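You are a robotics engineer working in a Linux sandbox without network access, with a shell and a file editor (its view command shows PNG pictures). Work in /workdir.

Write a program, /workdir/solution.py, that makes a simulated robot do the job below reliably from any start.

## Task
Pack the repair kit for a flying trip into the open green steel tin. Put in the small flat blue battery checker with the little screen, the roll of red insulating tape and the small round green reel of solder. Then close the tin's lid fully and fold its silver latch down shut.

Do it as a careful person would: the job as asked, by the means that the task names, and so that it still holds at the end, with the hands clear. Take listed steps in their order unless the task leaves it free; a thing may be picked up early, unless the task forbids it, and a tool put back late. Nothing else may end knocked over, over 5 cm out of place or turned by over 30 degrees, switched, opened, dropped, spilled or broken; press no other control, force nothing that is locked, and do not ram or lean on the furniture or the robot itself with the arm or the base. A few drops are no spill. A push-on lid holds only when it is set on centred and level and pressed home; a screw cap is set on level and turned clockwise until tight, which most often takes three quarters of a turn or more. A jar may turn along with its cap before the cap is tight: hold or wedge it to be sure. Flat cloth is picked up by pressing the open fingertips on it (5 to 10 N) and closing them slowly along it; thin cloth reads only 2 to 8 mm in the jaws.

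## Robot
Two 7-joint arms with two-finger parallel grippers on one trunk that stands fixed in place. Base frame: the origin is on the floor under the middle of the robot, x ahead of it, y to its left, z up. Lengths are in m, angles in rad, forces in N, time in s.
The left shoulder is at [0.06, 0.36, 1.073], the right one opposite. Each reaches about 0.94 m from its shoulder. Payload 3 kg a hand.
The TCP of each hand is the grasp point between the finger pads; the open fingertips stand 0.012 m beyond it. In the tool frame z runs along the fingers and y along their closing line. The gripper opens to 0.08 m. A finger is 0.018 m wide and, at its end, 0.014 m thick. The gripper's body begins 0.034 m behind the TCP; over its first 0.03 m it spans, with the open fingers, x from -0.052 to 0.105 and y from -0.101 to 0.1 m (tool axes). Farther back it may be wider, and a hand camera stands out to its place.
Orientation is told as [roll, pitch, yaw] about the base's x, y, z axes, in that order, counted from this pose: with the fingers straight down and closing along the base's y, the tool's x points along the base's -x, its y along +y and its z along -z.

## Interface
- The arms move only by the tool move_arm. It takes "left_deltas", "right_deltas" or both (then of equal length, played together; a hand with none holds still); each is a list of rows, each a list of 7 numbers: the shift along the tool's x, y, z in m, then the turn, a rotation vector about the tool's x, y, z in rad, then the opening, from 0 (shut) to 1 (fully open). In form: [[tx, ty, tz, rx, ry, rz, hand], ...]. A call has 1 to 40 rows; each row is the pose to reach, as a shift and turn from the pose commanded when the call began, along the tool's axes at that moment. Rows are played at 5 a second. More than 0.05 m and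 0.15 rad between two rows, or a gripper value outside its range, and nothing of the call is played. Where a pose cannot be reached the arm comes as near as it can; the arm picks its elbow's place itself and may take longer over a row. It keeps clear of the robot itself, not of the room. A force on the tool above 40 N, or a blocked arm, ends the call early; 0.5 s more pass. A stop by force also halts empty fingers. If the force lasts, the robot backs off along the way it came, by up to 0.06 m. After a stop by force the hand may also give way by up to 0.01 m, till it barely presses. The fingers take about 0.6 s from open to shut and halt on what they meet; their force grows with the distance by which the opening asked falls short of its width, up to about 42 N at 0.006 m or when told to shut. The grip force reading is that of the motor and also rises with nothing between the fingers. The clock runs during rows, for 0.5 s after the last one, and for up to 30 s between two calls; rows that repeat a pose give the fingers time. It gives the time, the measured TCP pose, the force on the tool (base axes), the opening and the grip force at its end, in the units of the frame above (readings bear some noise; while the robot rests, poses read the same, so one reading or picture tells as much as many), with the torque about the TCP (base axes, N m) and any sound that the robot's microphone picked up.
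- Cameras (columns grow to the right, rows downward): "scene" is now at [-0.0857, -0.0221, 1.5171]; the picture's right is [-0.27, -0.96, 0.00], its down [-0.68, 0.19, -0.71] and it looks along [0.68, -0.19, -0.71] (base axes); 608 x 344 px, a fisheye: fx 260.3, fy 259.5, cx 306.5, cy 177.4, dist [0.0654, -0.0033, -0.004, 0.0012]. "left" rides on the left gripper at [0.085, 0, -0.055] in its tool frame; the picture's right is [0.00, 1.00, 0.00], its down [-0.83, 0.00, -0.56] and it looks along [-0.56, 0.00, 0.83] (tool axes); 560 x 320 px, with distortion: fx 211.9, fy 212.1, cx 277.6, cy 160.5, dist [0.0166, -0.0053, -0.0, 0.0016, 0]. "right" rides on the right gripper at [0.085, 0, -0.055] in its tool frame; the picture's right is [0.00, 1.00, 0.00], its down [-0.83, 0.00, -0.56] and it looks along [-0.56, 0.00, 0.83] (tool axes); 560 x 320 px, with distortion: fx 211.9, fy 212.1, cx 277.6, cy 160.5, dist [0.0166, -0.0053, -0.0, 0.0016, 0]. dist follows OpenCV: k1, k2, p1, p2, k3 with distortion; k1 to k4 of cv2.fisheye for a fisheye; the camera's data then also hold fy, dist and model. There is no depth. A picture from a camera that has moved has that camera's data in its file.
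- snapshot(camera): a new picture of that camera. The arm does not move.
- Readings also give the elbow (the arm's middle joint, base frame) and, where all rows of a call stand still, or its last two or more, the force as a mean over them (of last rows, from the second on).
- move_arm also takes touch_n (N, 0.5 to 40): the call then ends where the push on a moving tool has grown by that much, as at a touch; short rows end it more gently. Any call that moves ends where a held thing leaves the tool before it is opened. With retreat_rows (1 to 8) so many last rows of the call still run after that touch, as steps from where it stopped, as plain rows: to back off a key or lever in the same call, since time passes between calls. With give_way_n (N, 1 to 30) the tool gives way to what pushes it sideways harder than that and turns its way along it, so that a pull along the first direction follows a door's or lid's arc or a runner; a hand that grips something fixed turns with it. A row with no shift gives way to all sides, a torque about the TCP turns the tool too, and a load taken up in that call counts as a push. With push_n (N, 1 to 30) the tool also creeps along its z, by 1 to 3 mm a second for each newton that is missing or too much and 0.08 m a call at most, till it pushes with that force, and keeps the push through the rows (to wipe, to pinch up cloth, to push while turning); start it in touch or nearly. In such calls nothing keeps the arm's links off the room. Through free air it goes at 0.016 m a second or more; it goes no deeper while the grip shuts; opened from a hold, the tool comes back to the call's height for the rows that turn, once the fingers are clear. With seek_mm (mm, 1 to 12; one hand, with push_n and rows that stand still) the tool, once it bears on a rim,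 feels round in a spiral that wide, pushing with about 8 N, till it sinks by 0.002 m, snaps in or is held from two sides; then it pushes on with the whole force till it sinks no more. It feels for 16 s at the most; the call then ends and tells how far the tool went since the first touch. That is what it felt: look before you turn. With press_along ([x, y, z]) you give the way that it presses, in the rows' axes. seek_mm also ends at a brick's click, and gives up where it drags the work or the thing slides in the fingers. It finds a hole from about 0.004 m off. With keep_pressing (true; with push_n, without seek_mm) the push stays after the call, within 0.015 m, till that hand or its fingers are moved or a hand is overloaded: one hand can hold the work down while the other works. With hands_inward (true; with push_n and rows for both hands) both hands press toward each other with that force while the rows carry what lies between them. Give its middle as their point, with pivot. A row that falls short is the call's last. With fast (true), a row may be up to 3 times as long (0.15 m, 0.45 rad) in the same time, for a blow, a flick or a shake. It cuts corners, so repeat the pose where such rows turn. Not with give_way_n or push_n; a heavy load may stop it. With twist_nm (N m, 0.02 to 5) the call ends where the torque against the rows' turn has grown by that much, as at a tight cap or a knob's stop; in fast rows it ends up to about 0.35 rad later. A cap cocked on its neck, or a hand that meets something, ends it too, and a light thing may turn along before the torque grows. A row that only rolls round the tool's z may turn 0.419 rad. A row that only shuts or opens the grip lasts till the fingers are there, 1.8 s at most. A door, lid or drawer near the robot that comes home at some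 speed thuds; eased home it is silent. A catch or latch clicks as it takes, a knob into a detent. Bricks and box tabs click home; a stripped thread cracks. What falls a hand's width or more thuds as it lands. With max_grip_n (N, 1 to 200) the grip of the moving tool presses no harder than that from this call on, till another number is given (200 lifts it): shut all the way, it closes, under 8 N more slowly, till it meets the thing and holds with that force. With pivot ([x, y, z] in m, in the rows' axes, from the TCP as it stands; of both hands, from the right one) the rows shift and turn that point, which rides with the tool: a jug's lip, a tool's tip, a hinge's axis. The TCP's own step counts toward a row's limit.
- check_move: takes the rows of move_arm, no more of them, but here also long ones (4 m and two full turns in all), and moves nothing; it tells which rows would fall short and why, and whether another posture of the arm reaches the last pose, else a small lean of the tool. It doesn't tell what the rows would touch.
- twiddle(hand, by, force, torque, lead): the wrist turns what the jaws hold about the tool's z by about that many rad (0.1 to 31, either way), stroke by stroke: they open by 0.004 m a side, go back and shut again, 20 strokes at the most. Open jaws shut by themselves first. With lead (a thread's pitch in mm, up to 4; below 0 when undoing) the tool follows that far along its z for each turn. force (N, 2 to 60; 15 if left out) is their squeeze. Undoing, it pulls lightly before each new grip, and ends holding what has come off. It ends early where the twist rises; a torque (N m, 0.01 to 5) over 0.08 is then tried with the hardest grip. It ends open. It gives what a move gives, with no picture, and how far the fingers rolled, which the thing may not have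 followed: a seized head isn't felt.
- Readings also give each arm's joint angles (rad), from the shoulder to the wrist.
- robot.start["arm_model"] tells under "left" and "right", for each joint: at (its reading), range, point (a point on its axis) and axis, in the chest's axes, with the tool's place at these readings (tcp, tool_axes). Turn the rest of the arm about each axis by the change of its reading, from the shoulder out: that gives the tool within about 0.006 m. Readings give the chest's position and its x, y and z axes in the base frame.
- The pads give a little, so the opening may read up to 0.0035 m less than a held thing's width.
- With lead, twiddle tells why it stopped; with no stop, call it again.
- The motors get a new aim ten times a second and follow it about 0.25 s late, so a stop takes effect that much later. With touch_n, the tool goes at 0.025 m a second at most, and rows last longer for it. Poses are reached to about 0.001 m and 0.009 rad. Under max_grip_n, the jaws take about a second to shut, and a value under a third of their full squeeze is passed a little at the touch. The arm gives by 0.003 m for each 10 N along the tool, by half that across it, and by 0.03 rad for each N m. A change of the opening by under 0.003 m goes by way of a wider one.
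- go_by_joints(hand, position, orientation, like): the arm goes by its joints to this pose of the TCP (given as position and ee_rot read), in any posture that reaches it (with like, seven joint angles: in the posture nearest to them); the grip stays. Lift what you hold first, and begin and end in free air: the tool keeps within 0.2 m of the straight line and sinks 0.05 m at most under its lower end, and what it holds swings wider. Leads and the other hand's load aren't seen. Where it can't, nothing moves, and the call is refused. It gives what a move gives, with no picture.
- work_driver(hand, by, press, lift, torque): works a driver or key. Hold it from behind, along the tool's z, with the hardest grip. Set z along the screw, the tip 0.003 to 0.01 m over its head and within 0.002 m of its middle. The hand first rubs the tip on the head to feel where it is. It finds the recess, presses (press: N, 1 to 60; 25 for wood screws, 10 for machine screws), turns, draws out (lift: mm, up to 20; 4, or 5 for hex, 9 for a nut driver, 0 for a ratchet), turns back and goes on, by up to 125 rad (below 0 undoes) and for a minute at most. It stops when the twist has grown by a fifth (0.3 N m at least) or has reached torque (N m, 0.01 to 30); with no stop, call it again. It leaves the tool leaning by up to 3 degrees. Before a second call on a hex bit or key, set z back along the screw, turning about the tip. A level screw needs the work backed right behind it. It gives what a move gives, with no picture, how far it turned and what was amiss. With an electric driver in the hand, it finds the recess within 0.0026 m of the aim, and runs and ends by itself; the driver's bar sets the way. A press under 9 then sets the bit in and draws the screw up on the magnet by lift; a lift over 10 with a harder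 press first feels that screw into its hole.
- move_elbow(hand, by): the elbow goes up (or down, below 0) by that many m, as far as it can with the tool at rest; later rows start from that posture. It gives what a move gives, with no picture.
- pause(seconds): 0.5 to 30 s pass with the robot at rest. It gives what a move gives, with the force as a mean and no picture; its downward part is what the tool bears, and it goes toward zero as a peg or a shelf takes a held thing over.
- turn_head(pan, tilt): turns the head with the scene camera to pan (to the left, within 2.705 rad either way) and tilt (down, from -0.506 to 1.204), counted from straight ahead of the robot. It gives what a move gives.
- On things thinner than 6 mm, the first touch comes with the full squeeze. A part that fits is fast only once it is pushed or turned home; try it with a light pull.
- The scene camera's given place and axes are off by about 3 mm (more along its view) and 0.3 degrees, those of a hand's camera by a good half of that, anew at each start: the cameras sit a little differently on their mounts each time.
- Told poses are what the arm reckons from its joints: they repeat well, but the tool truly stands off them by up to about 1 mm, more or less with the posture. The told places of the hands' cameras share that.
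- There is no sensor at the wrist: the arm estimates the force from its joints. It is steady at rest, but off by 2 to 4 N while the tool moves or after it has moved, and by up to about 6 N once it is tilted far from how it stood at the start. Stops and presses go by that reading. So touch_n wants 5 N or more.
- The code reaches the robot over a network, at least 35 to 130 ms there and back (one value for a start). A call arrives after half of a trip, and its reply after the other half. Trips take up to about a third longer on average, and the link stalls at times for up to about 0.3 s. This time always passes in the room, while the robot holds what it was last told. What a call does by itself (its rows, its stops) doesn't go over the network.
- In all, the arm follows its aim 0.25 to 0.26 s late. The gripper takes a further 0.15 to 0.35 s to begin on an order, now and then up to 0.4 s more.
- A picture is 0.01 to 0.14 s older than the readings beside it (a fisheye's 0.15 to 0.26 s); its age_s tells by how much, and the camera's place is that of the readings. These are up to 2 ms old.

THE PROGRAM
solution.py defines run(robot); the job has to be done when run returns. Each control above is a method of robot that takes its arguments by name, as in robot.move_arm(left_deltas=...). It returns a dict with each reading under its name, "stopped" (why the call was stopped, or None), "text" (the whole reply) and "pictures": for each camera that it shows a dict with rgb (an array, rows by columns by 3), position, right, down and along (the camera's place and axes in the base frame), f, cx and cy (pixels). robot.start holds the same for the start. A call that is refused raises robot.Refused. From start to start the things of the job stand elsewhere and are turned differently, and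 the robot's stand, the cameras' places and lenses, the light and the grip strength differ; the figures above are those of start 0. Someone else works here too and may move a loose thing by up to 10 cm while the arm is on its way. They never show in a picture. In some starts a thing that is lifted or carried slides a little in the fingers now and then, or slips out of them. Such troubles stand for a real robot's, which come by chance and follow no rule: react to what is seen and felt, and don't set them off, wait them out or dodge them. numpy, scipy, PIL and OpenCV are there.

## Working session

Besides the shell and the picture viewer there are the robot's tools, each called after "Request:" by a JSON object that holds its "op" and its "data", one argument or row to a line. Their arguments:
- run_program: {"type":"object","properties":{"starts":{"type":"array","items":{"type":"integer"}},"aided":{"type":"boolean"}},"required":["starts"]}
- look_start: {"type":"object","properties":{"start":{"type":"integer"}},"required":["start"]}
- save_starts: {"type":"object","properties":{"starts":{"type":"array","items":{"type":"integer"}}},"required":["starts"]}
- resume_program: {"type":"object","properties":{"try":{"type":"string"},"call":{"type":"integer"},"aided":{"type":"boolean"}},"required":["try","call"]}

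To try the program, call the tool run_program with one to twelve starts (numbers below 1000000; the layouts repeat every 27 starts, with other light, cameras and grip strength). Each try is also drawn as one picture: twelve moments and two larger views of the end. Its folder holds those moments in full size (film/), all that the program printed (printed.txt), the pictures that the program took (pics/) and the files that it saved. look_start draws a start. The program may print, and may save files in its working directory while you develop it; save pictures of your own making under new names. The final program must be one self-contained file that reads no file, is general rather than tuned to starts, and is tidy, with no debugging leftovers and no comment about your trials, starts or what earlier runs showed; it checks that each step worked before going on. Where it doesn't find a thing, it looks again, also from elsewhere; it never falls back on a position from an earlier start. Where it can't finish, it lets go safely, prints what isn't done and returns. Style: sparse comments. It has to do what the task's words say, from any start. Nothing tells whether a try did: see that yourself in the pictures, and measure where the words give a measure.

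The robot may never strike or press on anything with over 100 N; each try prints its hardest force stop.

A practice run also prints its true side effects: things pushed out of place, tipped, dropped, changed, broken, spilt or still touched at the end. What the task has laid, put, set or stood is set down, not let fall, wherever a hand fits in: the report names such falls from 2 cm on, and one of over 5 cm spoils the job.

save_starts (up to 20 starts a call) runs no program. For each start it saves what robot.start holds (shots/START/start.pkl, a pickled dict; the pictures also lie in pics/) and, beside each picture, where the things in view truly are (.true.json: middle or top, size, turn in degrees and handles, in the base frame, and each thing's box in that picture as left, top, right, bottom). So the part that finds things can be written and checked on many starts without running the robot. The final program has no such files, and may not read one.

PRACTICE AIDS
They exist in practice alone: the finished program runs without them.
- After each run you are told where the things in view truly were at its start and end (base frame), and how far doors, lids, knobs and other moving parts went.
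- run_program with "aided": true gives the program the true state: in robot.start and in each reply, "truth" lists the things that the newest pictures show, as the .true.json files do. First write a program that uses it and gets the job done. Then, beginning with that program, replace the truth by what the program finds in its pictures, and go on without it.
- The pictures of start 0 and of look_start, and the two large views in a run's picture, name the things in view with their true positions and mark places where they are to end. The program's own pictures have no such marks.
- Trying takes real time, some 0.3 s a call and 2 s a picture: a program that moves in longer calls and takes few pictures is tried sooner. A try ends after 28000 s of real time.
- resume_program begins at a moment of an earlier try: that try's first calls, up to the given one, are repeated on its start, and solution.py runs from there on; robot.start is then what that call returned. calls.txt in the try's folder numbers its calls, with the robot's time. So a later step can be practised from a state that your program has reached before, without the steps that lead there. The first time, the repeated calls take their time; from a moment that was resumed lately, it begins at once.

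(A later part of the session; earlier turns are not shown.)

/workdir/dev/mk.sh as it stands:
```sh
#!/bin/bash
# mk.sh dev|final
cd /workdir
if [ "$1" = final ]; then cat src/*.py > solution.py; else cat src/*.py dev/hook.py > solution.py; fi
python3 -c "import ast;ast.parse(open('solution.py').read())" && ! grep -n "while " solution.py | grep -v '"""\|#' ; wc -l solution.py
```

```bash
cd /workdir && cat src/d_see.py
```

```text
# ---------------------------------------------------------------- seeing

BENCH_TINT, BENCH_LEVEL = np.array([0.14, -0.13]), 0.25


def chroma(rgb):
    rgb = np.maximum(rgb, 0) + 4
    return np.log(rgb[..., (0, 2)] / rgb[..., 1:2])


def likeness(kind, tone):
    """How well colours, as log red/green and blue/green against the bench's, suit a kind of thing."""
    a, b = tone[..., 0], tone[..., 1]
    green = -(a + b) / 2
    if kind == "tin":
        return ramp(green, 0.05, 0.16) * ramp(a, 0.06, -0.08)
    if kind == "reel":
        return ramp(green, 0.15, 0.28) * ramp(b - a, 0.15, 0.35)
    if kind == "tape":
        return ramp(a, 0.2, 0.45) * ramp(b + 0.2 * a, -0.22, -0.07)
    if kind == "port":
        return ramp(b, -0.2, -0.5) * ramp(a, 0.5, 0.3)
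    return ramp(b - a, 0.25, 0.45) * ramp(b, 0.03, 0.12)


class View:
    """One picture with its camera, and which of its pixels the robot itself covers."""

    def __init__(self, picture, spheres, tint):
        self.eye = np.array(picture["position"], float)
        self.axes = np.array([picture[key] for key in ("right", "down", "along")], float).T
        self.focal = np.array([picture["f"], picture.get("fy", picture["f"])])
        self.middle = np.array([picture["cx"], picture["cy"]]) - 0.5
        self.dist = np.array(picture.get("dist", np.zeros(5)), float)
        self.fisheye = picture.get("model") == "fisheye"
        self.rgb = np.asarray(picture["rgb"], np.float32)
        self.rays = self._rays()
        self.covered = self._covered(*spheres)
        smooth = cv2.GaussianBlur(self.rgb, (0, 0), 0.8)
        self.light, tone = smooth.mean(-1), chroma(smooth)
        self.tint, self.bench_light = self._bench_colour(tone, tint)
        self.tone = tone - self.tint
        self.green = likeness("tin", self.tone)[..., None].astype(np.float32)

    def marked(self, name):
        """The picture's colours, with their likeness to the thing's as a fourth channel."""
        return np.dstack([self.rgb * BENCH_LEVEL / self.bench_light, likeness(name, self.tone)]).astype(np.float32)

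    def _rays(self):
        height, width = self.rgb.shape[:2]
        lens = np.array([[self.focal[0], 0, self.middle[0]], [0, self.focal[1], self.middle[1]], [0, 0, 1]])
        pixels = grid(np.arange(height), np.arange(width))[:, None, ::-1].copy()
        flat = (cv2.fisheye if self.fisheye else cv2).undistortPoints(pixels, lens, self.dist).reshape(height, width, 2)
        return (unit(np.dstack([flat, np.ones((height, width))])) @ self.axes.T).astype(np.float32)

    def _covered(self, centres, radii):
        far = np.linalg.norm(centres - self.eye, axis=-1)
        apart = far > radii + 0.035
        cone = np.cos(np.arcsin(radii[apart] / far[apart]) + 0.012)
        coarse = (self.rays[::4, ::4] @ unit(centres[apart] - self.eye).T > cone).any(-1)
        covered = cv2.resize(coarse.astype(np.uint8), self.rgb.shape[1::-1], interpolation=cv2.INTER_NEAREST) > 0
        return covered | (self.rays @ self.axes[:, 2] < np.cos(rad(62)))

    def _bench_colour(self, tone, tint):
        """The commonest dark colour near the last known one."""
        dark = (self.light > 15) & (self.light < 95) & ~self.covered
        tones, lights, found = tone[dark][::5], self.light[dark][::5], tint
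        for _ in range(6):
            weights = np.exp(-((tones - found) ** 2).sum(-1) / (2 * 0.05 ** 2))
            if weights.sum() < 600:
                return tint, 50.0
            found = weights @ tones / weights.sum()
        return found, weights @ lights / weights.sum()

    def pixels(self, P):
        x, y, z = np.moveaxis((P - self.eye) @ self.axes, -1, 0)
        k, r = self.dist, np.hypot(x, y) + 1e-9
        if self.fisheye:
            t = np.arctan2(r, z)
            r_out = t * np.polyval([*k[::-1], 1], t * t)
        else:
            t = np.minimum(r / np.maximum(z, 1e-6), 2.0)
            r_out = t * np.polyval([k[4], k[1], k[0], 1], t * t)
        return self.middle + self.focal * np.stack([x, y], -1) * (r_out / r)[..., None]

    def sample(self, image, P, tin=None):
        """The image's values at these points, and which of the points can be seen."""
        uv = np.round(self.pixels(P)).astype(int)
        u, v = np.moveaxis(np.clip(uv, 0, np.array(self.light.shape[::-1]) - 1), -1, 0)
        seen = (u == uv[..., 0]) & (v == uv[..., 1]) & ~self.covered[v, u]
        return image[v, u], seen & ~tin.hides(self.eye, P) if tin else seen

    def outside(self, rays, corners):
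        """The angle by which rays miss a convex body; below zero where they meet it."""
        d = (corners - self.eye) @ self.axes
        d[:, 2] = np.maximum(d[:, 2], 0.005)
        hull = d[cv2.convexHull((d[:, :2] / d[:, 2:]).astype(np.float32), returnPoints=False)[:, 0]]
        sides = unit(np.cross(np.roll(hull, -1, 0), hull)) @ self.axes.T
        return (sides.astype(np.float32) @ rays.T).max(0)


class Patch:
    """The pixels of a view on and round a model, about a cell apart."""

    def __init__(self, view, image, bodies, cell, margin, tin=None):
        self.view = view
        corners = np.vstack(bodies)
        self.far = np.linalg.norm(corners.mean(0) - view.eye)
        stride = max(1, int(cell * view.focal[0] / self.far))
        self.soft = (0.35 + 0.25 * stride) / view.focal[0]
        if stride > 1:
            image = cv2.GaussianBlur(image, (0, 0), 0.4 * stride).reshape(image.shape)
        rays = view.rays[::stride, ::stride].reshape(-1, 3)
        toward = unit(corners - view.eye)
        axis = unit(toward.mean(0))
        near = np.flatnonzero(rays @ axis > np.cos(np.arccos((toward @ axis).min()) + margin / self.far))
        near = near[np.min([view.outside(rays[near], body) for body in bodies], 0) < margin / self.far]
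        keep = ~view.covered[::stride, ::stride].ravel()[near]
        if tin:
            keep &= ~tin.hides(view.eye, view.eye + rays[near] * (corners[:, 2].mean() - view.eye[2]) / rays[near, 2:])
        self.share = keep.mean() * view.sample(view.light, corners)[1].mean() if len(near) else 0.0
        self.rays = rays[near[keep]]
        self.values = image[::stride, ::stride].reshape(len(rays), -1)[near[keep]]

    def layers(self, parts):
        """How much of each pixel shows the background and each of the parts, painted in order."""
        layers, rest = [], 1.0
        for corners in parts[::-1]:
            cover = 0.5 - 0.5 * np.tanh(self.view.outside(self.rays, corners) / (2 * self.soft))
            layers.append(cover * rest)
            rest = rest * (1 - cover)
        return np.stack([rest] + layers[::-1], -1)

    def paint(self, parts, outline=False):
        """The parts' colours that match the picture best, what is left over, and a weight for each pixel."""
        layers, weights = self.layers(parts), np.ones(len(self.rays))
        colours = np.c_[[0.0] + [1.0] * len(parts)]
        for _ in range(1 if outline else 2):
            if not outline:
                A = layers.T * weights
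                colours = np.linalg.solve(A @ layers + 0.1 * np.eye(len(A)), A @ self.values + 0.1 * self.values.mean(0))
            rest = self.values - layers @ colours
            weights = 1 / (1 + 4 * (rest ** 2).sum(-1))
        return colours, rest, 4 * weights


def align(patches, model, place, steps, rounds, outline=False):
    """Move a model's place, in the coordinates with a step other than zero, till it matches the patches."""
    free = np.diag(steps)[np.flatnonzero(steps)]
    for _ in range(rounds):
        parts, nudged = model(place), [model(place + 0.3 * step) for step in free]
        H, g = 0.3 * np.eye(len(free)), np.zeros(len(free))
        for patch in patches:
            paints, rest, weights = patch.paint(parts, outline)
            J = np.stack([patch.layers(other) @ paints - patch.values + rest for other in nudged]) / 0.3
            weighted = (J * weights[:, None]).reshape(len(free), -1)
            H += weighted @ J.reshape(len(free), -1).T
            g += weighted @ rest.ravel()
        move = 1.5 * np.linalg.solve(H, g)
        place = place + move / max(1, np.abs(move).max() / 6) @ free
        if np.abs(move).max() < 0.05:
            break
    return place


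def overlap(patches, parts):
    """How far the outline of the parts agrees with what the patches mark, from 0 to 1."""
    both, either = 0.0, 1e-6
    for patch in patches:
        model = 1 - patch.layers(parts)[:, :1]
        both, either = both + np.minimum(model, patch.values).sum(), either + np.maximum(model, patch.values).sum()
    return both / either


def drum(radius, heights):
    ring = 1.006 * radius * turn(2, np.arange(16) * np.pi / 8)[:, :, 0]
    return np.vstack([ring + z * EZ for z in heights])


# Each thing's whole body first, then its top and what is on that, with their usual colours.
LOOKS = {
    "checker": [(grid((-0.031, 0.031), (-0.044, 0.044), (0, 0.019)), (20, 30, 45)),
                (grid((-0.031, 0.031), (-0.044, 0.044), [0.019]), (50, 75, 100)),
                (grid((-0.026, 0.026), (-0.039, -0.031), [0.019]), (115, 130, 145)),
                (grid((-0.024, 0.024), (-0.024, 0.002), [0.02]), (160, 180, 160)),
                (grid((-0.0105, 0.0105), (0.021, 0.035), (0.02, 0.026)), (170, 135, 55))],
    "tape": [(drum(0.031, (0, 0.019)), (70, 10, 10)), (drum(0.031, [0.019]), (150, 40, 35)),
             (drum(0.021, [0.019]), (170, 125, 100)), (drum(0.016, [0.019]), (18, 14, 10))],
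    "reel": [(drum(0.024, (0, 0.022)), (45, 60, 50)), (drum(0.024, [0.022]), (50, 105, 75))],
}
BENCH_RGB = (46, 40, 35)
TIN_BODY = grid((-TIN_X, TIN_X), (-TIN_Y, TIN_Y), (0, TIN_H))
TIN_LID = grid((-TIN_X, TIN_X), (-0.132, 0), (-0.001, 0.002))
CELL = 0.004
MAP = CELL * grid(np.arange(-25, 290), np.arange(-290, 290)).reshape(315, 580, 2)
IN_REACH = (np.hypot(MAP[..., 0] - 0.06, np.abs(MAP[..., 1]) - 0.36) < 0.95) & (np.hypot(*MAP.T).T > 0.3)


def plane(z):
    return np.dstack([MAP, np.full(MAP.shape[:2], z)])


def on_map(values, P):
    cell = np.clip(np.round((P[..., :2] - MAP[0, 0]) / CELL).astype(int), 0, np.array(values.shape) - 1)
    return values[cell[..., 0], cell[..., 1]]


def peaks(score, least, apart, count):
    """The map's cells with the highest scores."""
    top = (score == ndimage.maximum_filter(score, int(2 * apart / CELL) + 1)) & (score > least) & IN_REACH
    return [tuple(cell) for cell in np.argwhere(top)[np.argsort(-score[top])[:count]]]


def tin_model(place):
    tin = Tin(*place)
    return [tin.world(TIN_BODY), tin.on_lid(TIN_LID)]


def tin_patches(views, place, cell, margin):
    patches = [Patch(view, view.green, tin_model(place), cell, margin) for view in views]
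    return [patch for patch in patches if len(patch.rays) > 60]


def fit_tin(views, place, level=False, swing=False):
    """The place (x, y, z, yaw, lid angle) that suits the views best near the one given, and the match."""
    steps = np.array([0.002, 0.002, 0.002 * level, 0.02, 0.03 * swing])
    for cell, margin in ((0.01, 0.04), (0.005, 0.02), (0.003, 0.012)):
        patches = tin_patches(views, place, cell, margin)
        place = align(patches, tin_model, place, steps * cell / 0.005, 8, outline=True)
    return place, overlap(patches, tin_model(place))


def find_tin(views, bench, lid=LID_OPEN):
    green, seen = np.array([view.sample(view.green[..., 0], plane(bench + 0.08)) for view in views]).swapaxes(0, 1)
    score = ndimage.gaussian_filter((green * seen).sum(0) / np.maximum(seen.sum(0), 1), 0.04 / CELL)
    found = []
    for cell in peaks(score, 0.2, 0.07, 3):
        starts = [np.array([*MAP[cell], bench, yaw, lid]) for yaw in rad(np.arange(0, 360, 20))]
        patches = tin_patches(views, starts[0] * [1, 1, 1, 1, 0], 0.018, 0.2)
        for start in starts:
            place = align(patches, tin_model, start, np.array([0.007, 0.007, 0, 0.05, 0]), 6, outline=True)
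            found.append((overlap(patches, tin_model(place)), place))
        if max(match for match, _ in found) > 0.7:
            break
    best = sorted(found, key=lambda pair: -pair[0])[:3]
    return max((fit_tin(views, place, level=len(views) > 1) for _, place in best), key=lambda pair: pair[1],
               default=(None, 0.0))


def lid_standing(views, tin):
    """How green it is where only an open lid would show, or None where the views cannot tell."""
    points = tin.hinged(LID_OPEN, LATCH_OPEN).on_lid(grid(np.linspace(-0.09, 0.09, 19), np.linspace(-0.12, -0.03, 10), [0]))
    shown = []
    for view in views:
        green, seen = view.sample(view.green[..., 0], points)
        shown += list(green[seen & (view.outside(unit(points - view.eye), tin.world(TIN_BODY)) > 0.015)])
    return np.mean(shown) if len(shown) > 20 else None


def thing_model(name):
    return lambda place: [place[:3] + part @ turn(2, place[3]).T for part, _ in LOOKS[name]]


def template(name, yaw):
    """The thing on the bench as seen from above, at the map's scale."""
    half = int((np.abs(LOOKS[name][0][0] @ turn(2, yaw).T).max() + 0.008) / CELL)
    image = np.full((8 * half + 4, 8 * half + 4, 3), BENCH_RGB, np.float32)
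    for part, colour in LOOKS[name]:
        corners = (part @ turn(2, yaw).T)[:, 1::-1] * 4 / CELL + 4 * half + 1.5
        cv2.fillConvexPoly(image, cv2.convexHull(np.round(corners).astype(np.int32)), colour)
    return cv2.GaussianBlur(cv2.resize(image, None, fx=0.25, fy=0.25, interpolation=cv2.INTER_AREA), (0, 0), 0.6)


def contrasts(image):
    """Colours with their differences stressed over their brightness."""
    return (image - 0.6 * image.mean(-1, keepdims=True)).astype(np.float32)


def spot(view, name, z, tin, region):
    """Places in a region of the map where the view looks most like the thing."""
    image, seen = view.sample(cv2.GaussianBlur(view.rgb, (0, 0), 0.6), plane(z + 0.02), tin)
    image = contrasts(np.where(seen[..., None], image, np.array(BENCH_RGB) * view.bench_light / 45))
    yaws = rad(np.arange(0, 360, 20)) if name == "checker" else [0.0]
    scores = []
    for yaw in yaws:
        pattern = contrasts(template(name, yaw))
        padded = cv2.copyMakeBorder(image, *[len(pattern) // 2] * 4, cv2.BORDER_REPLICATE)
        scores.append(cv2.matchTemplate(padded, pattern, cv2.TM_CCOEFF_NORMED))
    tone, _ = view.sample(view.tone, plane(z + 0.02))
    coloured = ndimage.uniform_filter(likeness(name, tone) * seen, 13) > 0.08
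    best, score = np.argmax(scores, 0), np.max(scores, 0) * coloured * region
    return [(score[cell], np.array([*MAP[cell], z, yaws[best[cell]]])) for cell in peaks(score, 0.3, 0.025, 3)]


def thing_match(patch, name, place):
    """How well shape and colours in the patch suit the thing, from 0 to 1."""
    parts, view = thing_model(name)(place), patch.view
    colours, rest, _ = patch.paint(parts)
    # The sides glint, so they do not count.
    counts = 1 - patch.layers(parts)[:, 1]
    rest, whole = (counts @ np.c_[np.minimum(contrasts(v[:, :3]) ** 2, BENCH_LEVEL ** 2).sum(-1), v[:, 3] ** 2]
                   for v in (rest, patch.values - patch.values.mean(0)))
    by_picture, by_colour = 1 - rest / (whole + 1e-6)
    rgb = colours[:, :3] * view.bench_light / BENCH_LEVEL
    tone, light = chroma(rgb) - view.tint, rgb.mean(-1)
    suits = likeness(name, tone[2]) * (1 - likeness(name, tone[0]))
    if name == "checker":
        suits *= 0.7 + 0.3 * likeness("port", tone[5]) * ramp(light[4] / max(light[2], 1), 1.15, 1.5)
    if name == "tape":
        suits *= ramp(rgb[4, 0] / max(rgb[2, 0], 1), 0.9, 0.7)
    # From near, the outline of the colour is enough, whatever lies behind it.
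    return suits * max(ramp(by_picture, 0.35, 0.85), 0.85 * ramp(by_colour, 0.5, 0.85) * ramp(patch.far, 0.34, 0.26))


def fit_thing(views, name, start, tin):
    """The place (x, y, z, yaw) of a thing near the one given, and the match; near views count most."""
    model, steps = thing_model(name), np.array([0.002, 0.002, 0, 0.05 * (name == "checker")])
    fits = [(start, 0.0, 0.1)]
    for view in views:
        place, image = start, view.marked(name)
        for cell, margin in ((0.005, 0.022), (0.002, 0.011)):
            patch = Patch(view, image, model(place)[:1], cell, margin, tin)
            if patch.share < 0.5 or len(patch.rays) < 40:
                break
            place = align([patch], model, place, steps * cell / 0.004, 6)
        else:
            fits.append((place, thing_match(patch, name, place), (patch.share / patch.far) ** 2))
    places, matches, weights = map(np.array, zip(*fits))
    return np.average(places, 0, weights * matches ** 2 + 1e-9), np.average(matches, 0, weights)


def find_thing(views, name, z, tin, region=IN_REACH):
    """The best place for a thing that rests at height z, and its match."""
    spots = sorted((pair for view in views for pair in spot(view, name, z, tin, region)), key=lambda pair: -pair[0])
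    fits = [(None, 0.0)]
    for i, (_, place) in enumerate(spots):
        if all(np.linalg.norm(place[:2] - other[:2]) > 0.02 for _, other in spots[:i]):
            fits.append(fit_thing(views, name, place, tin))
    return max(fits, key=lambda pair: pair[1])


def blots(view, name, z, region):
    """Filled outlines and places of the largest whole patches of the thing's colour over a region of the map."""
    reach = (z + 0.025 - view.eye[2]) / np.minimum(view.rays[..., 2], -0.05)
    points = view.eye + reach[..., None] * view.rays
    coloured = ndimage.binary_opening((likeness(name, view.tone) > 0.5) & ~view.covered)
    labels, _ = ndimage.label(ndimage.binary_dilation(coloured, iterations=4))
    areas = np.bincount(labels.ravel(), (coloured * on_map(region, points) * (reach / view.focal[0]) ** 2).ravel())
    areas[np.r_[labels[0], labels[-1], labels[:, 0], labels[:, -1]]] = 0
    for label in np.argsort(-areas)[:min(3, (areas > 0.0003).sum())]:
        own = coloured & (labels == label)
        image = np.zeros(own.shape + (1,), np.float32)
        cv2.fillConvexPoly(image, cv2.convexHull(np.argwhere(own)[:, ::-1].astype(np.int32)), 1)
        yield image, np.r_[points[own].mean(0)[:2], z]


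def stances(name):
    """The thing's body lying flat, and on each edge with its faces towards x."""
    body = LOOKS[name][0][0] - LOOKS[name][0][0].mean(0)
    turns = [np.eye(3), turn(1, np.pi / 2), turn(1, np.pi / 2) @ turn(2, np.pi / 2)][:3 if name == "checker" else 2]
    return [body @ R.T + (body @ R[2]).max() * EZ for R in turns]


def fit_outline(patch, body, place):
    def model(at):
        return [at[:3] + body @ turn(2, at[3]).T]

    place = align([patch], model, place, np.array([0.003, 0.003, 0, 0.08]), 10, outline=True)
    return overlap([patch], model(place)), place, body[:, 2].max()


def find_upright(view, name, tin, region):
    """The place and the height of a thing that stands on edge, or None."""
    fits = [(0.0, None, 0.0)]
    for image, middle in blots(view, name, tin.origin[2], region):
        patch = Patch(view, image, [middle + drum(0.06, (0, 0.09))], 0.003, 0.01, tin)
        fits += [fit_outline(patch, body, np.r_[middle, yaw]) for body in stances(name) for yaw in rad(range(0, 180, 30))]
    match, place, height = max(fits, key=lambda fit: fit[0])
    return (place, height) if match > 0.7 and height > 0.03 else None


def seen_in_tin(view, name, tin, z):
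    """The share of a thing's top that shows in the tin by its colour, and the middle of that."""
    points = tin.world(grid(np.arange(-0.106, 0.107, 0.002), np.arange(-0.062, 0.063, 0.002), [z]))
    values, seen = view.sample(likeness(name, view.tone), points, tin)
    shown = (values > 0.6) & seen
    width, length, _ = SIZES[name]
    return shown.sum() * 0.002 ** 2 / (width * length), points[shown].mean(0) if shown.any() else None


class Bench:
    """A map of the bench top: where it ends, where it is bare and where clutter stands."""

    def __init__(self, views, tin, things):
        self.z = tin.origin[2]
        points, votes, weight = plane(self.z), 0.0, 1e-6
        for view in views:
            a, b = view.tone[..., 0], view.tone[..., 1]
            light = view.light / view.bench_light
            plain = (np.abs(a + b) < 0.13) & (b - a > -0.13) & (b - a < 0.33) & (light > 0.42) & (light < 2)
            values, seen = view.sample(plain, points, tin)
            rays = unit(points - view.eye).reshape(-1, 3)
            for name, place in things.items():
                seen &= view.outside(rays, thing_model(name)(place)[0]).reshape(seen.shape) > 0.025
            seen = seen * (view.eye[2] - self.z) / np.linalg.norm(points - view.eye, axis=-1) ** 4
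            votes, weight = votes + values * seen, weight + seen
        plain, known = votes / weight, weight > 0.05
        for place in things.values():
            under = ~known & (np.linalg.norm(MAP - place[:2], axis=-1) < 0.085)
            plain[under], known[under] = 1, True
        bare = ndimage.median_filter((plain > 0.5) | ~known, 3) & known
        away = np.linalg.norm(MAP - tin.origin[:2], axis=-1)
        labels, _ = ndimage.label(ndimage.binary_opening(bare & (plain > 0.75) & (away < 0.7), iterations=7))
        cells = np.argwhere(np.isin(labels, labels[(away < 0.35) & (labels > 0)]) | (away < 0.06))
        top = np.zeros(bare.shape, np.uint8)
        cv2.fillConvexPoly(top, cv2.convexHull(cells[:, ::-1].astype(np.int32)), 1)
        self.inside = CELL * ndimage.distance_transform_edt(top)
        behind = MAP @ unit(tin.origin[:2]) > np.linalg.norm(tin.origin[:2]) + 0.1
        self.clutter = CELL * ndimage.distance_transform_edt(~(known & ~bare & ((self.inside > 0.012) | behind)))
        self.room = np.minimum(CELL * ndimage.distance_transform_edt(bare), self.inside)

    def off_bench(self, P):
        return ramp(on_map(self.inside, P), 0.05, 0.0)

    def free(self, P, things):
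        """The distance from points to the bench's edge, to clutter and to these things."""
        gaps = [np.linalg.norm(P[..., :2] - place[:2], axis=-1) - SIZES[name][1] / 2 for name, place in things.items()]
        return np.min([on_map(self.room, P)] + gaps, 0)

    def crowding(self, poses, width):
        """A cost for the low parts of the hand that come over clutter."""
        centres, radii = tool_spheres(poses[..., :3], axes_of(poses), width)
        over = ramp(radii - on_map(self.clutter, centres), -0.006, 0.004)
        return (over * np.interp(centres[..., 2] - radii - self.z, (0.01, 0.03, 0.08), (6, 2, 0))).max(-1)
```

```bash
cd /workdir && cat src/e_body.py; cat dev/hook.py; dev/mk.sh dev
```

```text
# ---------------------------------------------------------------- moving

class Body:
    """The robot's controls in terms of the base frame, with its latest readings."""

    def __init__(self, robot):
        self.robot, self.state, self.clicks = robot, robot.start, 0
        self.arms = {side: Arm(side, robot.start) for side in HANDS}
        self.aims = {side: self.pose(side) for side in HANDS}
        self.openings = {side: self.width(side) for side in HANDS}
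        self.tints = dict.fromkeys(CAMERAS, BENCH_TINT)

    def pose(self, side):
        return np.r_[self.state[side + "_position"], self.state[side + "_ee_rot"]]

    def joints(self, side):
        return np.array(self.state[side + "_joint angles"])

    def width(self, side):
        return self.state[side + "_width"]

    def call(self, control, **arguments):
        try:
            reply = getattr(self.robot, control)(**arguments)
        except self.robot.Refused as refusal:
            raise Trouble(f"{control} was refused ({refusal})") from None
        if "left_position" in reply:
            self.state = reply
        self.clicks += any(line.startswith("heard") and "click" in line for line in reply["text"].splitlines())
        return reply

    def _arrive(self, side, aim, reply):
        pose = self.pose(side)
        miss = max(np.linalg.norm(pose[:3] - aim[:3]), np.linalg.norm(rotvec(axes_of(pose).T @ axes_of(aim))) / 6)
        self.aims[side] = aim if miss < 0.002 and not reply["stopped"] else pose
        return reply["stopped"] or ("the arm fell short" if miss > 0.008 else None)

    def move(self, side, poses, opening=None, step=0.025, **options):
        """Go through poses in straight runs; returns why that ended early, or None."""
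        if opening is not None:
            self.openings[side] = opening
        way = [(self.aims[side][:3], axes_of(self.aims[side]))]
        for pose in [*poses, poses[-1]]:
            p, R = way[-1]
            shift, swing = pose[:3] - p, rotvec(R.T @ axes_of(pose))
            n = int(max(np.linalg.norm(shift), np.linalg.norm(swing) / 4) / step) + 1
            way += [(p + s * shift, R @ Rotation.from_rotvec(s * swing).as_matrix()) for s in np.arange(1, n + 1) / n]
        for first in range(1, len(way), 40):
            p, R, part = self.aims[side][:3], axes_of(self.aims[side]), way[first:first + 40]
            rows = np.array([[*(R.T @ (q - p)), *rotvec(R.T @ Q), min(self.openings[side] / 0.08, 1)] for q, Q in part])
            reply = self.call("move_arm", **{side + "_deltas": rows.tolist()}, **options)
            stopped = self._arrive(side, pose_of(*part[-1]), reply)
            if stopped:
                return stopped
        return None

    def go(self, side, poses, **options):
        stopped = self.move(side, poses, **options)
        if stopped:
            raise Trouble(f"the {side} hand was stopped ({stopped})")

    def grip(self, side, opening, **options):
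        if abs(opening - self.openings[side]) > 0.002 or options:
            self.move(side, [self.aims[side]] * (2 if opening else 4), opening, **options)

    def travel(self, side, postures):
        arm, before = self.arms[side], self.joints(side)
        for posture in postures:
            hops = int(np.abs((posture - before) * JOINT_WEIGHTS).max() / 0.8) + 1
            for q in np.linspace(before, posture, hops + 1)[1:]:
                pose = pose_of(*arm.pose(q))
                reply = self.call("go_by_joints", hand=side, position=pose[:3].tolist(), orientation=pose[3:].tolist(),
                                  like=q.tolist())
                stopped = self._arrive(side, pose, reply)
                if stopped:
                    raise Trouble(f"the {side} arm was stopped ({stopped})")
            before = posture

    def face(self, point, aside=0.0):
        toward = point - self.robot.start["pictures"]["scene"]["position"]
        tilt = np.arctan2(-toward[2], np.hypot(*toward[:2]))
        self.call("turn_head", pan=float(np.arctan2(toward[1], toward[0]) + aside), tilt=float(min(tilt, 1.2)))

    def view(self, camera, picture=None, held=np.zeros((0, 3))):
        picture = picture or self.call("snapshot", camera=camera)["pictures"][camera]
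        parts = [self.arms[side].spheres(self.joints(side), self.width(side)) for side in HANDS]
        centres, radii = (np.concatenate(values) for values in zip(*parts, (held, np.full(len(held), 0.022))))
        view = View(picture, (centres, radii), self.tints[camera])
        self.tints[camera] = view.tint
        return view


# ======== DEV ONLY
import threading, os, sys, time, pickle, traceback
def _dev():
    global run, find_upright, fit_tin, fit_thing, lid_standing
    plain_run = run
    import builtins
    FH = open('dev.log', 'w')
    def print(*a, **k): builtins.print(*a, file=FH, flush=True)
    def loud(*a): print(*a); builtins.print(*a)
    globals()['print'] = loud
    TR = {}; LOG = []; T0 = time.time(); JOB = []
    NM = {'checker': 'pack checker', 'tape': 'insulating tape', 'reel': 'solder reel'}
    def tin_truth():
        t = TR.get('steel battery tin')
        if not t: return None
        c = np.array([*t['centre'][:2], 0.9]) + turn(2, rad(t['yaw'])) @ [0, 0.003 if TR.get('battery tin lid', {}).get('now', 98) > -99 else 0, 0]
        return np.r_[c, rad(t['yaw'])]
    def tin_err(p):
        c = tin_truth()
        if c is None: return ''
        return f"err(tin xyz)={((p[:3]-c[:3])@turn(2,c[3])*1000).round(1)} {np.degrees(wrap(p[3]-c[3])):+.1f} lid={TR.get('battery tin lid',{}).get('now')} latch={TR.get('battery tin latch',{}).get('now')}"
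    def thing_err(name, p):
        t = TR.get(NM[name])
        if not t or p is None: return ''
        return f"err={((p[:2]-t['centre'][:2])*1000).round(1)} {np.degrees(wrap(p[3]-rad(t['yaw']))) if name=='checker' else 0:+.0f} true={t['centre']}"
    call0 = Body.call
    def call(self, control, **a):
        r = call0(self, control, **a)
        for t in r.get('truth') or []: TR[t['name']] = t
        if control in ('move_arm', 'go_by_joints'):
            h = a.get('hand') or ('left' if 'left_deltas' in a else 'right')
            heard = [l for l in r['text'].splitlines() if l.startswith('heard')]
            opts = {k: v for k, v in a.items() if k.endswith('_n')}
            ex = f"rows={len(a[h+'_deltas'])}" if control == 'move_arm' else f"dq={np.abs(np.array(a['like'])-r[h+'_joint angles']).max():.2f}"
            print(f"      {r['time_s']:.1f} {control[:4]} {h} {ex} {opts or ''} p={r[h+'_position']} r={np.degrees(r[h+'_ee_rot']).round().tolist()} F={r[h+'_wrist_force']} w={r[h+'_width']} {str(r['stopped'])[:60] if r['stopped'] else ''} {heard or ''}")
        return r
    Body.call = call
    view0 = Body.view
    def view(self, camera, picture=None, held=np.zeros((0, 3))):
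        given = picture is not None
        picture = picture or self.call("snapshot", camera=camera)["pictures"][camera]
        if given:
            for t in self.robot.start.get('truth') or []: TR[t['name']] = t
        tint = self.tints[camera]
        v = view0(self, camera, picture, held)
        parts = [self.arms[s].spheres(self.joints(s), self.width(s)) for s in HANDS]
        sp = tuple(np.concatenate(x) for x in zip(*parts, (held, np.full(len(held), 0.022))))
        pic = dict(picture); pic['rgb'] = cv2.imencode('.png', np.asarray(picture['rgb']))[1]
        j = JOB[0]
        LOG.append(dict(cam=camera, pic=pic, spheres=sp, tint=tint, truth=dict(TR), t=self.state['time_s'], stack=[f.name for f in traceback.extract_stack()[-5:-1]],
                        tin=None if j.tin is None else j.tin.place(), things=dict(j.things), poses={s: self.pose(s) for s in HANDS}, q={s: self.joints(s) for s in HANDS},
                        held=j.held and (j.held[0], j.held[1].__dict__, j.held[2])))
        print(f"    view#{len(LOG)-1} {camera} tint={v.tint.round(2)}")
        return v
    Body.view = view
    init0 = Job.__init__
    def init(self, robot): JOB.append(self); init0(self, robot)
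    Job.__init__ = init
    ft0 = fit_tin
    def fit_tin(views, place, *a, **k):
        p, m = ft0(views, place, *a, **k); print(f"    fit_tin n={len(views)} m={m:.2f} {p.round(3)} {tin_err(p)}"); return p, m
    fh0 = fit_thing
    def fit_thing(views, name, *a, **k):
        p, m = fh0(views, name, *a, **k)
        if m > 0.25: print(f"    fit_{name} n={len(views)} m={m:.2f} {p.round(3)} {thing_err(name, p)}")
        return p, m
    fu0 = find_upright
    def find_upright(view, name, *a):
        r = fu0(view, name, *a); print('    upright', name, r, thing_err(name, r and r[0])); return r
    ls0 = lid_standing
    def lid_standing(*a):
        r = ls0(*a); print('    lid_standing', r, TR.get('battery tin lid', {}).get('now')); return r
    def trace(name):
        f0 = getattr(Job, name)
        def f(self, *a, **k):
            print(f"  > {name} {[x for x in a if isinstance(x, str)]} sim={self.body.state['time_s']:.0f} real={time.time()-T0:.0f}")
            r = f0(self, *a, **k)
            if name == 'choose' and r: print(f"    plan {r.side} c={r.cost:.1f} fall={r.fall:.3f} drop={r.drop:.3f} grasp={np.degrees(r.grasp[3:]).round()} goal={self.tin.local(r.goal[:3]).round(3)} {np.degrees(r.goal[3:]).round()} hops={len(r.way)} spot={r.spot}")
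            if name == 'lies_in_tin':
                t = TR.get(NM[a[0]]); print(f"    in tin {r} pile={self.pile.round(3)} true={self.tin.local(np.array(t['centre'])).round(3) if t else None}", [round(seen_in_tin(v, a[0], self.tin, self.pile[2])[0], 2) for v in a[1]])
            sys.stdout.flush()
            return r
        setattr(Job, name, f)
    for n in 'survey search choose take put_in set_down peek drag topple shut_lid fold_latch recover finish lies_in_tin view_of park'.split(): trace(n)
    def dump(): pickle.dump(LOG, open('log.pkl', 'wb'))
    def run(robot):
        def bark():
            loud('WATCHDOG'); sys.stdout.flush(); dump(); os._exit(3)
        dog = threading.Timer(1500, bark); dog.daemon = True; dog.start()
        np.set_printoptions(suppress=True, linewidth=200)
        try: plain_run(robot)
        except Exception: loud(traceback.format_exc()[-600:])
        finally: dog.cancel(); dump(); print(f'real={time.time()-T0:.0f} cpu={time.process_time():.0f}')
_dev()
443:            while chain[-1] != 1:
1877 solution.py
```

```bash
cd /workdir && cat src/f_job.py
```

```text
# ---------------------------------------------------------------- the job

TIN_MATCH, THING_MATCH = 0.7, 0.5
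ATTEMPTS = 10


def other(side):
    return HANDS[side == "left"]


def rest_posture(arm):
    q, _ = arm.postures(np.array([[0.33, -0.44 * arm.inward, 1.4, 0, 0, 0]]), 0.02)
    return q[(arm.swivel(q) + np.abs(q[:, 2])).argmin()]


def carried(pose, old, new):
    """A pose that was planned for something at the place old (x, y, z, yaw), now that it is at the place new."""
    turned = wrap(new[3] - old[3])
    return np.r_[new[:3] + turn(2, turned) @ (pose[:3] - old[:3]), pose[3:5], pose[5] + turned]


def apart(old, new):
    return np.linalg.norm(new[:2] - old[:2]) + 0.05 * abs(wrap(new[3] - old[3]))


class Job:
    def __init__(self, robot):
        self.body = Body(robot)
        self.rests = {side: rest_posture(arm) for side, arm in self.body.arms.items()}
        self.tin = self.bench = None
        self.things, self.upright, self.packed, self.relayed = {}, {}, [], set()
        self.shunned = {side: [] for side in HANDS}
        self.pile = np.array([0, -0.014, TIN_FLOOR])
        self.held = self.way_out = None
        self.latched = False

    # Getting about

    def space(self, side, without=None):
        arms, things = self.body.arms, {name: place for name, place in self.things.items() if name != without}
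        resting = arms[other(side)].spheres(self.rests[other(side)], 0.08)
        return Space(arms[side], self.tin, things, resting, self.shunned[side])

    def travel(self, side, goal, load=None):
        space, width = self.space(side), self.body.width(side)
        for _ in range(3):
            way = space.route(self.body.joints(side), goal, width, load, None if load is None else self.bench)
            if way:
                return self.body.travel(side, way[1])
            keys = [self.body.aims[side], shifted(self.body.aims[side], 0.06 * EZ)]
            if not space.passable(self.body.joints(side), keys, width, 0.0, load):
                break
            self.body.go(side, keys[1:], touch_n=10)
        raise Trouble(f"the {side} arm has no free way")

    def park(self, side):
        if np.abs(self.body.joints(side) - self.rests[side]).max() > 0.2:
            self.travel(side, self.rests[side])

    def reach(self, side, posture, opening=0.08):
        self.park(other(side))
        self.body.grip(side, opening)
        self.travel(side, posture)

    def back_out(self):
        if self.way_out:
            (side, poses), self.way_out = self.way_out, None
            self.body.go(side, poses)

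    # Looking

    def views(self, *cameras):
        held = np.zeros((0, 3))
        if self.held:
            pose = self.body.pose(self.held[1].side)
            held = pose[:3] + self.held[1].load @ axes_of(pose).T
        return [self.body.view(camera, held=held) for camera in cameras]

    def view_of(self, point, distances, avoid=()):
        """A hand camera's view of a point, from elsewhere than the places to avoid."""
        options = [(*plan_view(self.space(side), point, distances, self.body.joints(side), avoid=avoid), side)
                   for side in HANDS]
        options = [(costs[0], side, postures[0]) for postures, costs, side in options if len(costs)]
        if not options:
            return []
        _, side, posture = min(options)
        self.reach(side, posture)
        return self.views(side)

    def survey(self):
        """Find the tin and the things, and map the bench."""
        body = self.body
        views = [body.view(camera, picture) for camera, picture in body.robot.start["pictures"].items()]
        place, match = find_tin(views, BENCH_HEIGHT)
        for side in HANDS:
            body.travel(side, [self.rests[side]])
        ahead = np.array([0.7, 0, BENCH_HEIGHT])
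        views += self.views(*HANDS)
        for aside in (0, 0.9, -0.9):
            body.face(place[:3] if match > TIN_MATCH else ahead, aside)
            views += self.views("scene")
            place, match = fit_tin(views, place, level=True) if match > TIN_MATCH else find_tin(views, BENCH_HEIGHT)
            if match > TIN_MATCH:
                break
        else:
            raise Trouble("the tin was not found")
        if abs(place[2] - BENCH_HEIGHT) < 0.008:
            place, _ = fit_tin(views, np.r_[place[:2], BENCH_HEIGHT, place[3:]])
        self.tin = Tin(*place)
        for name in SIZES:
            self.notice(name, views)
        self.bench = Bench(views, self.tin, self.things)

    def check_tin(self, views):
        """Bring the tin's place up to date; returns how far it was from the one last known."""
        before = self.tin.place()
        place, match = fit_tin(views, before)
        if match < TIN_MATCH:
            found = [find_tin(views, before[2], lid) for lid in (LID_OPEN, 0.0)]
            place, match = max(found, key=lambda pair: pair[1])
        if match < TIN_MATCH:
            raise Trouble("the tin is not to be seen where it was")
        self.tin = Tin(*place)
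        return apart(before, place)

    def notice(self, name, views, radius=2.0):
        """Whether the views show the thing on the bench, within the radius of its last place."""
        last, z = self.things.get(name), self.tin.origin[2]
        region = self.tin.beside(plane(z))
        fits = []
        if last is not None:
            region &= np.linalg.norm(MAP - last[:2], axis=-1) < radius
            fits.append(fit_thing(views, name, np.r_[last[:2], z, last[3]], self.tin))
        fits.append(find_thing(views, name, z, self.tin, region))
        place, match = max(fits, key=lambda pair: pair[1])
        if match > THING_MATCH:
            self.things[name] = place
            self.upright.pop(name, None)
        return match > THING_MATCH

    def notice_upright(self, name, views):
        """Whether the views show the thing standing on edge where the bench was bare."""
        region = (self.bench.clutter > CELL) & (self.bench.inside > 0) & IN_REACH
        for view in views:
            found = find_upright(view, name, self.tin, region)
            if found and self.tin.beside(found[0][:3]):
                self.things[name], self.upright[name] = found
                return True
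        return False

    def lies_in_tin(self, name, views):
        """Whether the views show the thing in the tin; if so, it counts as packed."""
        top = self.pile[2] + LOOKS[name][0][0][:, 2].max()
        for view in views:
            share, middle = seen_in_tin(view, name, self.tin, top)
            if share > 0.1:
                self.things.pop(name, None)
                self.packed.append(name)
                if np.abs(self.tin.local(middle)[:2] - self.pile[:2]).max() < 0.04:
                    self.pile = np.r_[self.pile[:2], top]
                return True
        return False

    def search(self, name):
        """Look for a thing on the bench and in the tin, from one place after another."""
        for side in HANDS:
            self.park(side)
        views = self.views(*CAMERAS)
        self.check_tin(views)
        if self.notice(name, views):
            return
        points = list(self.tin.world([(0, 0, 0.03), (0, 0.17, 0), (0, -0.15, 0), (0.24, 0, 0), (-0.24, 0, 0)]))
        if self.notice_upright(name, views) or name in self.things:
            last, _ = self.things.pop(name)[:3], self.upright.pop(name, None)
            points.insert(0 if self.tin.beside(last) else 1, last)
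        for point in points:
            views = self.view_of(point, (0.28, 0.34, 0.4), [view.eye for view in views])
            if self.notice(name, views) or self.lies_in_tin(name, views) or self.notice_upright(name, views):
                return
        raise Trouble(f"the {name} was not found")

    # Packing

    def choose(self, name):
        place, spaces = self.things[name], [self.space(side, name) for side in HANDS]
        target = tin_target(self.tin, name, self.tin.world(self.pile))
        entries = [plan_entries(space, name, target) for space in spaces]
        lowest = np.concatenate([ways.poses[:, 2] for ways in entries] + [[np.inf]]).min()
        if lowest - target.rest > HIGHEST_FALL + (0.04 if name == "checker" else GRASP_HEIGHT[name]):
            raise Stuck(f"neither hand gets the {name} deep enough into the tin")
        plan = cheapest(plan_carry(space, self.bench, name, place, ways) for space, ways in zip(spaces, entries))
        if plan and (plan.fall < 0.036 or name in self.relayed):
            return plan
        return plan_relay(spaces, self.bench, name, place, entries, plan.cost - 1 if plan else np.inf) or plan

    def holds(self, side, name):
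        return self.body.openings[side] == 0 and -0.005 < self.body.width(side) - SIZES[name][0] < 0.003

    def take(self, name, plan):
        """Pick a thing up; False where it lies elsewhere than the plan has it."""
        body, side, opening, planned = self.body, plan.side, opening_for(name), self.things[name]
        self.reach(side, plan.start, opening)
        hover = backed(plan.grasp, APPROACH)
        for height in (0.05, 0.0):
            views = self.views(side)
            if not (self.notice(name, views, 0.16) or self.notice_upright(name, views)):
                raise Trouble(f"the {name} is not to be seen where it was")
            grasp = carried(plan.grasp, planned, self.things[name])
            keys = [body.aims[side], backed(grasp, height + 0.03), backed(grasp, height)]
            moved = apart(planned, self.things[name]) > 0.015 or name in self.upright
            if moved or not self.space(side, name).passable(body.joints(side), keys + [grasp], opening, 0.0):
                self.back_out()
                return False
            self.way_out = side, [keys[1], hover]
            if body.move(side, keys[1:], step=0.005, touch_n=8):
                if height or body.pose(side)[2] > grasp[2] + 0.007:
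                    raise Trouble(f"the fingers met something on the way to the {name}")
                body.go(side, [shifted(body.pose(side), 0.004 * EZ)])
        plan.grasp = body.aims[side]
        body.grip(side, 0.0)
        if not self.holds(side, name):
            body.grip(side, opening)
            raise Trouble(f"the {name} was not gripped squarely")
        self.held = name, plan, self.things.pop(name)
        self.back_out()
        return True

    def let_go(self):
        name, plan, _ = self.held
        self.body.grip(plan.side, opening_for(name))
        self.held = None
        self.back_out()

    def set_down(self, pose, above, place):
        """Lower the held thing till it stands on the bench, and let it go."""
        name, plan, _ = self.held
        self.way_out = plan.side, [above]
        if not self.body.move(plan.side, [above, pose + 0.2 * (above - pose)], step=0.005, touch_n=8):
            self.body.move(plan.side, [shifted(pose, -0.008 * EZ)], step=0.002, touch_n=7)
        self.things[name] = place
        self.let_go()

    def put_in(self, name, plan):
        body, side, opening, planned = self.body, plan.side, opening_for(name), self.tin.place()
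        for aside in (0, 0.008, -0.005):
            self.check_tin(self.views(side, "scene"))
            above, goal = (carried(pose, planned, self.tin.place()) for pose in (plan.above, plan.goal))
            down = (goal - above) / (above[2] - goal[2])
            way_in = shifted([above, goal - 0.035 * down], aside * self.tin.axes[:, 1])
            # Going on as deep as the hand fits keeps the fall short even where the pile has slid.
            ends = [goal + down * share * (goal[2] - self.tin.origin[2] - DEEPEST) for share in (1, 0.5, 0)]
            ends = [end for end in ends if self.space(side).passable(
                body.joints(side), [*way_in, goal - 0.02 * down, end], opening, -0.001, plan.load)]
            if not ends:
                continue
            body.go(side, way_in[:1], touch_n=8)
            self.way_out = side, [way_in[0]]
            if not body.move(side, [way_in[1], goal - 0.02 * down], step=0.005, touch_n=8):
                self.way_out = side, [goal - 0.02 * down, above]
                body.move(side, ends[:1], step=0.002, touch_n=7)
            if not self.holds(side, name):
                raise Trouble(f"the {name} slipped out over the tin")
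            if plan.fall + body.pose(side)[2] - goal[2] < np.clip(plan.fall + 0.012, 0.03, 0.048):
                self.pile[:2] = self.tin.local(goal[:3] + axes_of(goal) @ plan.load.mean(0))[:2]
                self.let_go()
                return self.peek(name, side)
            self.back_out()
        raise Trouble(f"the {name} did not go deep enough into the tin")

    def peek(self, name, side):
        body, here = self.body, self.body.aims[side]
        for shift in ((0, 0.035, 0.04), (0, 0.02, 0.03), (0, 0, 0.04)):
            pose = shifted(here, self.tin.axes @ shift)
            if self.space(side).passable(body.joints(side), [here, pose], body.width(side), 0.008):
                body.go(side, [pose])
                break
        if not self.lies_in_tin(name, self.views(side)):
            raise Trouble(f"the {name} does not show in the tin")

    def aim_stroke(self, name, plans, notice):
        """Hover before the best of the strokes and look; its hand and poses, or None where the thing is elsewhere."""
        plan, planned = cheapest(plans), self.things[name]
        if not plan:
            raise Stuck(f"no way was found to take the {name} into the tin")
        self.reach(plan.side, plan.start, plan.width)
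        if not notice(name, self.views(plan.side)):
            raise Trouble(f"the {name} is not to be seen where it was")
        place = self.things[name].copy()
        place[3] = planned[3] + wrap(2 * (place[3] - planned[3])) / 2
        if apart(planned, place) > 0.02:
            return None
        keys = [carried(pose, planned, place) for pose in plan.keys]
        self.way_out = plan.side, keys[:1]
        self.body.go(plan.side, [backed(keys[1], 0.05), backed(keys[1], 0.012)], step=0.005, touch_n=8)
        return plan.side, keys

    def drag(self, name):
        plans = [plan_drag(self.space(side, name), self.bench, name, self.things[name]) for side in HANDS]
        aimed = self.aim_stroke(name, plans, self.notice)
        if aimed:
            body, (side, (_, first, last, leave)) = self.body, aimed
            if not body.move(side, [backed(first, -0.008)], step=0.0015, touch_n=6):
                raise Trouble(f"the fingertips missed the {name}")
            body.move(side, [shifted(body.aims[side], last[:3] - first[:3])], step=0.005, push_n=7)
            self.way_out = side, [backed(body.aims[side], 0.03), leave]
            self.things[name] = self.things[name] + np.r_[last[:2] - first[:2], 0, 0]
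            self.back_out()

    def topple(self, name):
        plans = [plan_topple(self.space(side, name), self.bench, self.things[name], self.upright[name]) for side in HANDS]
        aimed = self.aim_stroke(name, plans, self.notice_upright)
        if aimed:
            side, keys = aimed
            self.body.move(side, keys[1:3], step=0.005, touch_n=8)
            self.way_out = side, keys[3:]
            self.back_out()
            self.search(name)

    def pack(self, name):
        """One move towards having the thing in the tin; returns whether it is there."""
        if name not in self.things and name not in self.packed:
            self.search(name)
        if name in self.upright:
            self.topple(name)
        elif name not in self.packed:
            plan = self.choose(name)
            if not plan:
                self.drag(name)
            elif self.take(name, plan):
                self.body.travel(plan.side, plan.way)
                if plan.spot is None:
                    self.put_in(name, plan)
                else:
                    self.set_down(plan.goal, plan.above, plan.spot)
                    self.relayed.add(name)
        return name in self.packed

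    # Closing

    def shut_lid(self):
        if self.tin.lid == 0:
            return True
        plan = cheapest(plan_lid(self.space(side)) for side in HANDS)
        if not plan:
            raise Stuck("the lid is out of reach")
        body, side = self.body, plan.side
        self.reach(side, plan.start, 0.07)
        if self.check_tin(self.views(side, "scene")) > 0.015 or self.tin.lid == 0:
            return False
        swing = lid_poses(self.tin, *plan.grip, np.r_[np.linspace(0, 0.86, 22), np.linspace(0.89, 1.02, 12)])[0]
        self.way_out = side, [backed(swing[0], 0.06)]
        body.go(side, [backed(swing[0], 0.05), swing[0]], step=0.005, touch_n=8)
        body.grip(side, 0.0, max_grip_n=10)
        try:
            if abs(body.width(side) - LATCH_WIDTH) > 0.004:
                raise Trouble("the latch was missed")
            stopped = body.move(side, swing[1:])
            self.way_out = side, [shifted(body.aims[side], 0.04 * EZ)]
        finally:
            body.grip(side, 0.056, max_grip_n=200)
        self.tin = self.tin.hinged(0.0, LATCH_OPEN)
        self.back_out()
        self.check_lid(self.views(side, "scene"))
        if self.tin.lid > 0:
            raise Trouble(f"the lid is still open ({stopped})")
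        return True

    def check_lid(self, views):
        standing = lid_standing(views, self.tin)
        if standing is not None:
            self.tin = self.tin.hinged(LID_OPEN if standing > 0.5 else 0.0, LATCH_OPEN)

    def fold_latch(self):
        plan = cheapest(plan_fold(self.space(side)) for side in HANDS)
        if not plan:
            raise Stuck("the latch is out of reach")
        body, side, clicks = self.body, plan.side, self.body.clicks
        self.reach(side, plan.start, 0.0)
        if self.check_tin(self.views(side, "scene")) > 0.015:
            return False
        keys = fold_poses(self.tin, *plan.grip)[0]
        self.way_out = side, keys[:1]
        body.go(side, keys[:2])
        body.go(side, keys[2:4], step=0.004, touch_n=12)
        self.way_out = side, keys[2::-1]
        for push in np.arange(0.0025, 0.018, 0.0025):
            if body.clicks > clicks or body.move(side, [shifted(keys[3], push * self.tin.axes[:, 1])], touch_n=12):
                break
        self.latched = body.clicks > clicks
        self.back_out()
        if not self.latched:
            raise Trouble("the latch did not click")
        return True

    # The whole

    def recover(self):
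        """Back out, and set down whatever is still held."""
        if self.held and not self.holds(self.held[1].side, self.held[0]):
            name, plan, place = self.held
            self.things[name] = np.r_[self.body.pose(plan.side)[:2], place[2:]]
            self.let_go()
        self.back_out()
        if self.held:
            _, plan, place = self.held
            self.travel(plan.side, plan.start, plan.load)
            self.set_down(plan.grasp, backed(plan.grasp, APPROACH), place)

    def persist(self, step, *arguments):
        """Repeat a step till it has worked; after trouble, make safe and look anew."""
        troubled, self.shunned = False, {side: [] for side in HANDS}
        for _ in range(ATTEMPTS):
            try:
                if troubled:
                    self.recover()
                    self.look_anew(*arguments)
                troubled = False
                if step(*arguments):
                    return True
            except Stuck as reason:
                print(f"Stuck: {reason}.")
                return False
            except Trouble as trouble:
                print(f"Trouble: {trouble}.")
                troubled = True
                for side in HANDS:
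                    self.shunned[side].append(self.body.joints(side))
        return False

    def look_anew(self, name=None):
        if name:
            return self.search(name)
        for side in HANDS:
            self.park(side)
        views = self.views(*CAMERAS)
        self.check_lid(views)
        self.check_tin(views)

    def work(self):
        self.survey()
        for name in 2 * list(SIZES):
            if name not in self.packed:
                self.persist(self.pack, name)
                self.recover()
        if len(self.packed) == len(SIZES) and self.persist(self.shut_lid):
            self.persist(self.fold_latch)

    def finish(self):
        self.recover()
        for side in HANDS if self.tin else ():
            self.park(side)

    def undone(self):
        left = [f"the {name} is not in the tin" for name in SIZES if name not in self.packed]
        if self.tin is None or self.tin.lid > 0:
            left.append("the lid is not shut")
        if not self.latched:
            left.append("the latch is not folded shut")
        return left


def run(robot):
    job = Job(robot)
    for stage in (job.work, job.finish):
        try:
            stage()
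        except Trouble as trouble:
            print(f"Gave up: {trouble}.")
    print("Not done: " + "; ".join(job.undone()) + "." if job.undone() else "The kit is packed and the tin is latched.")
```

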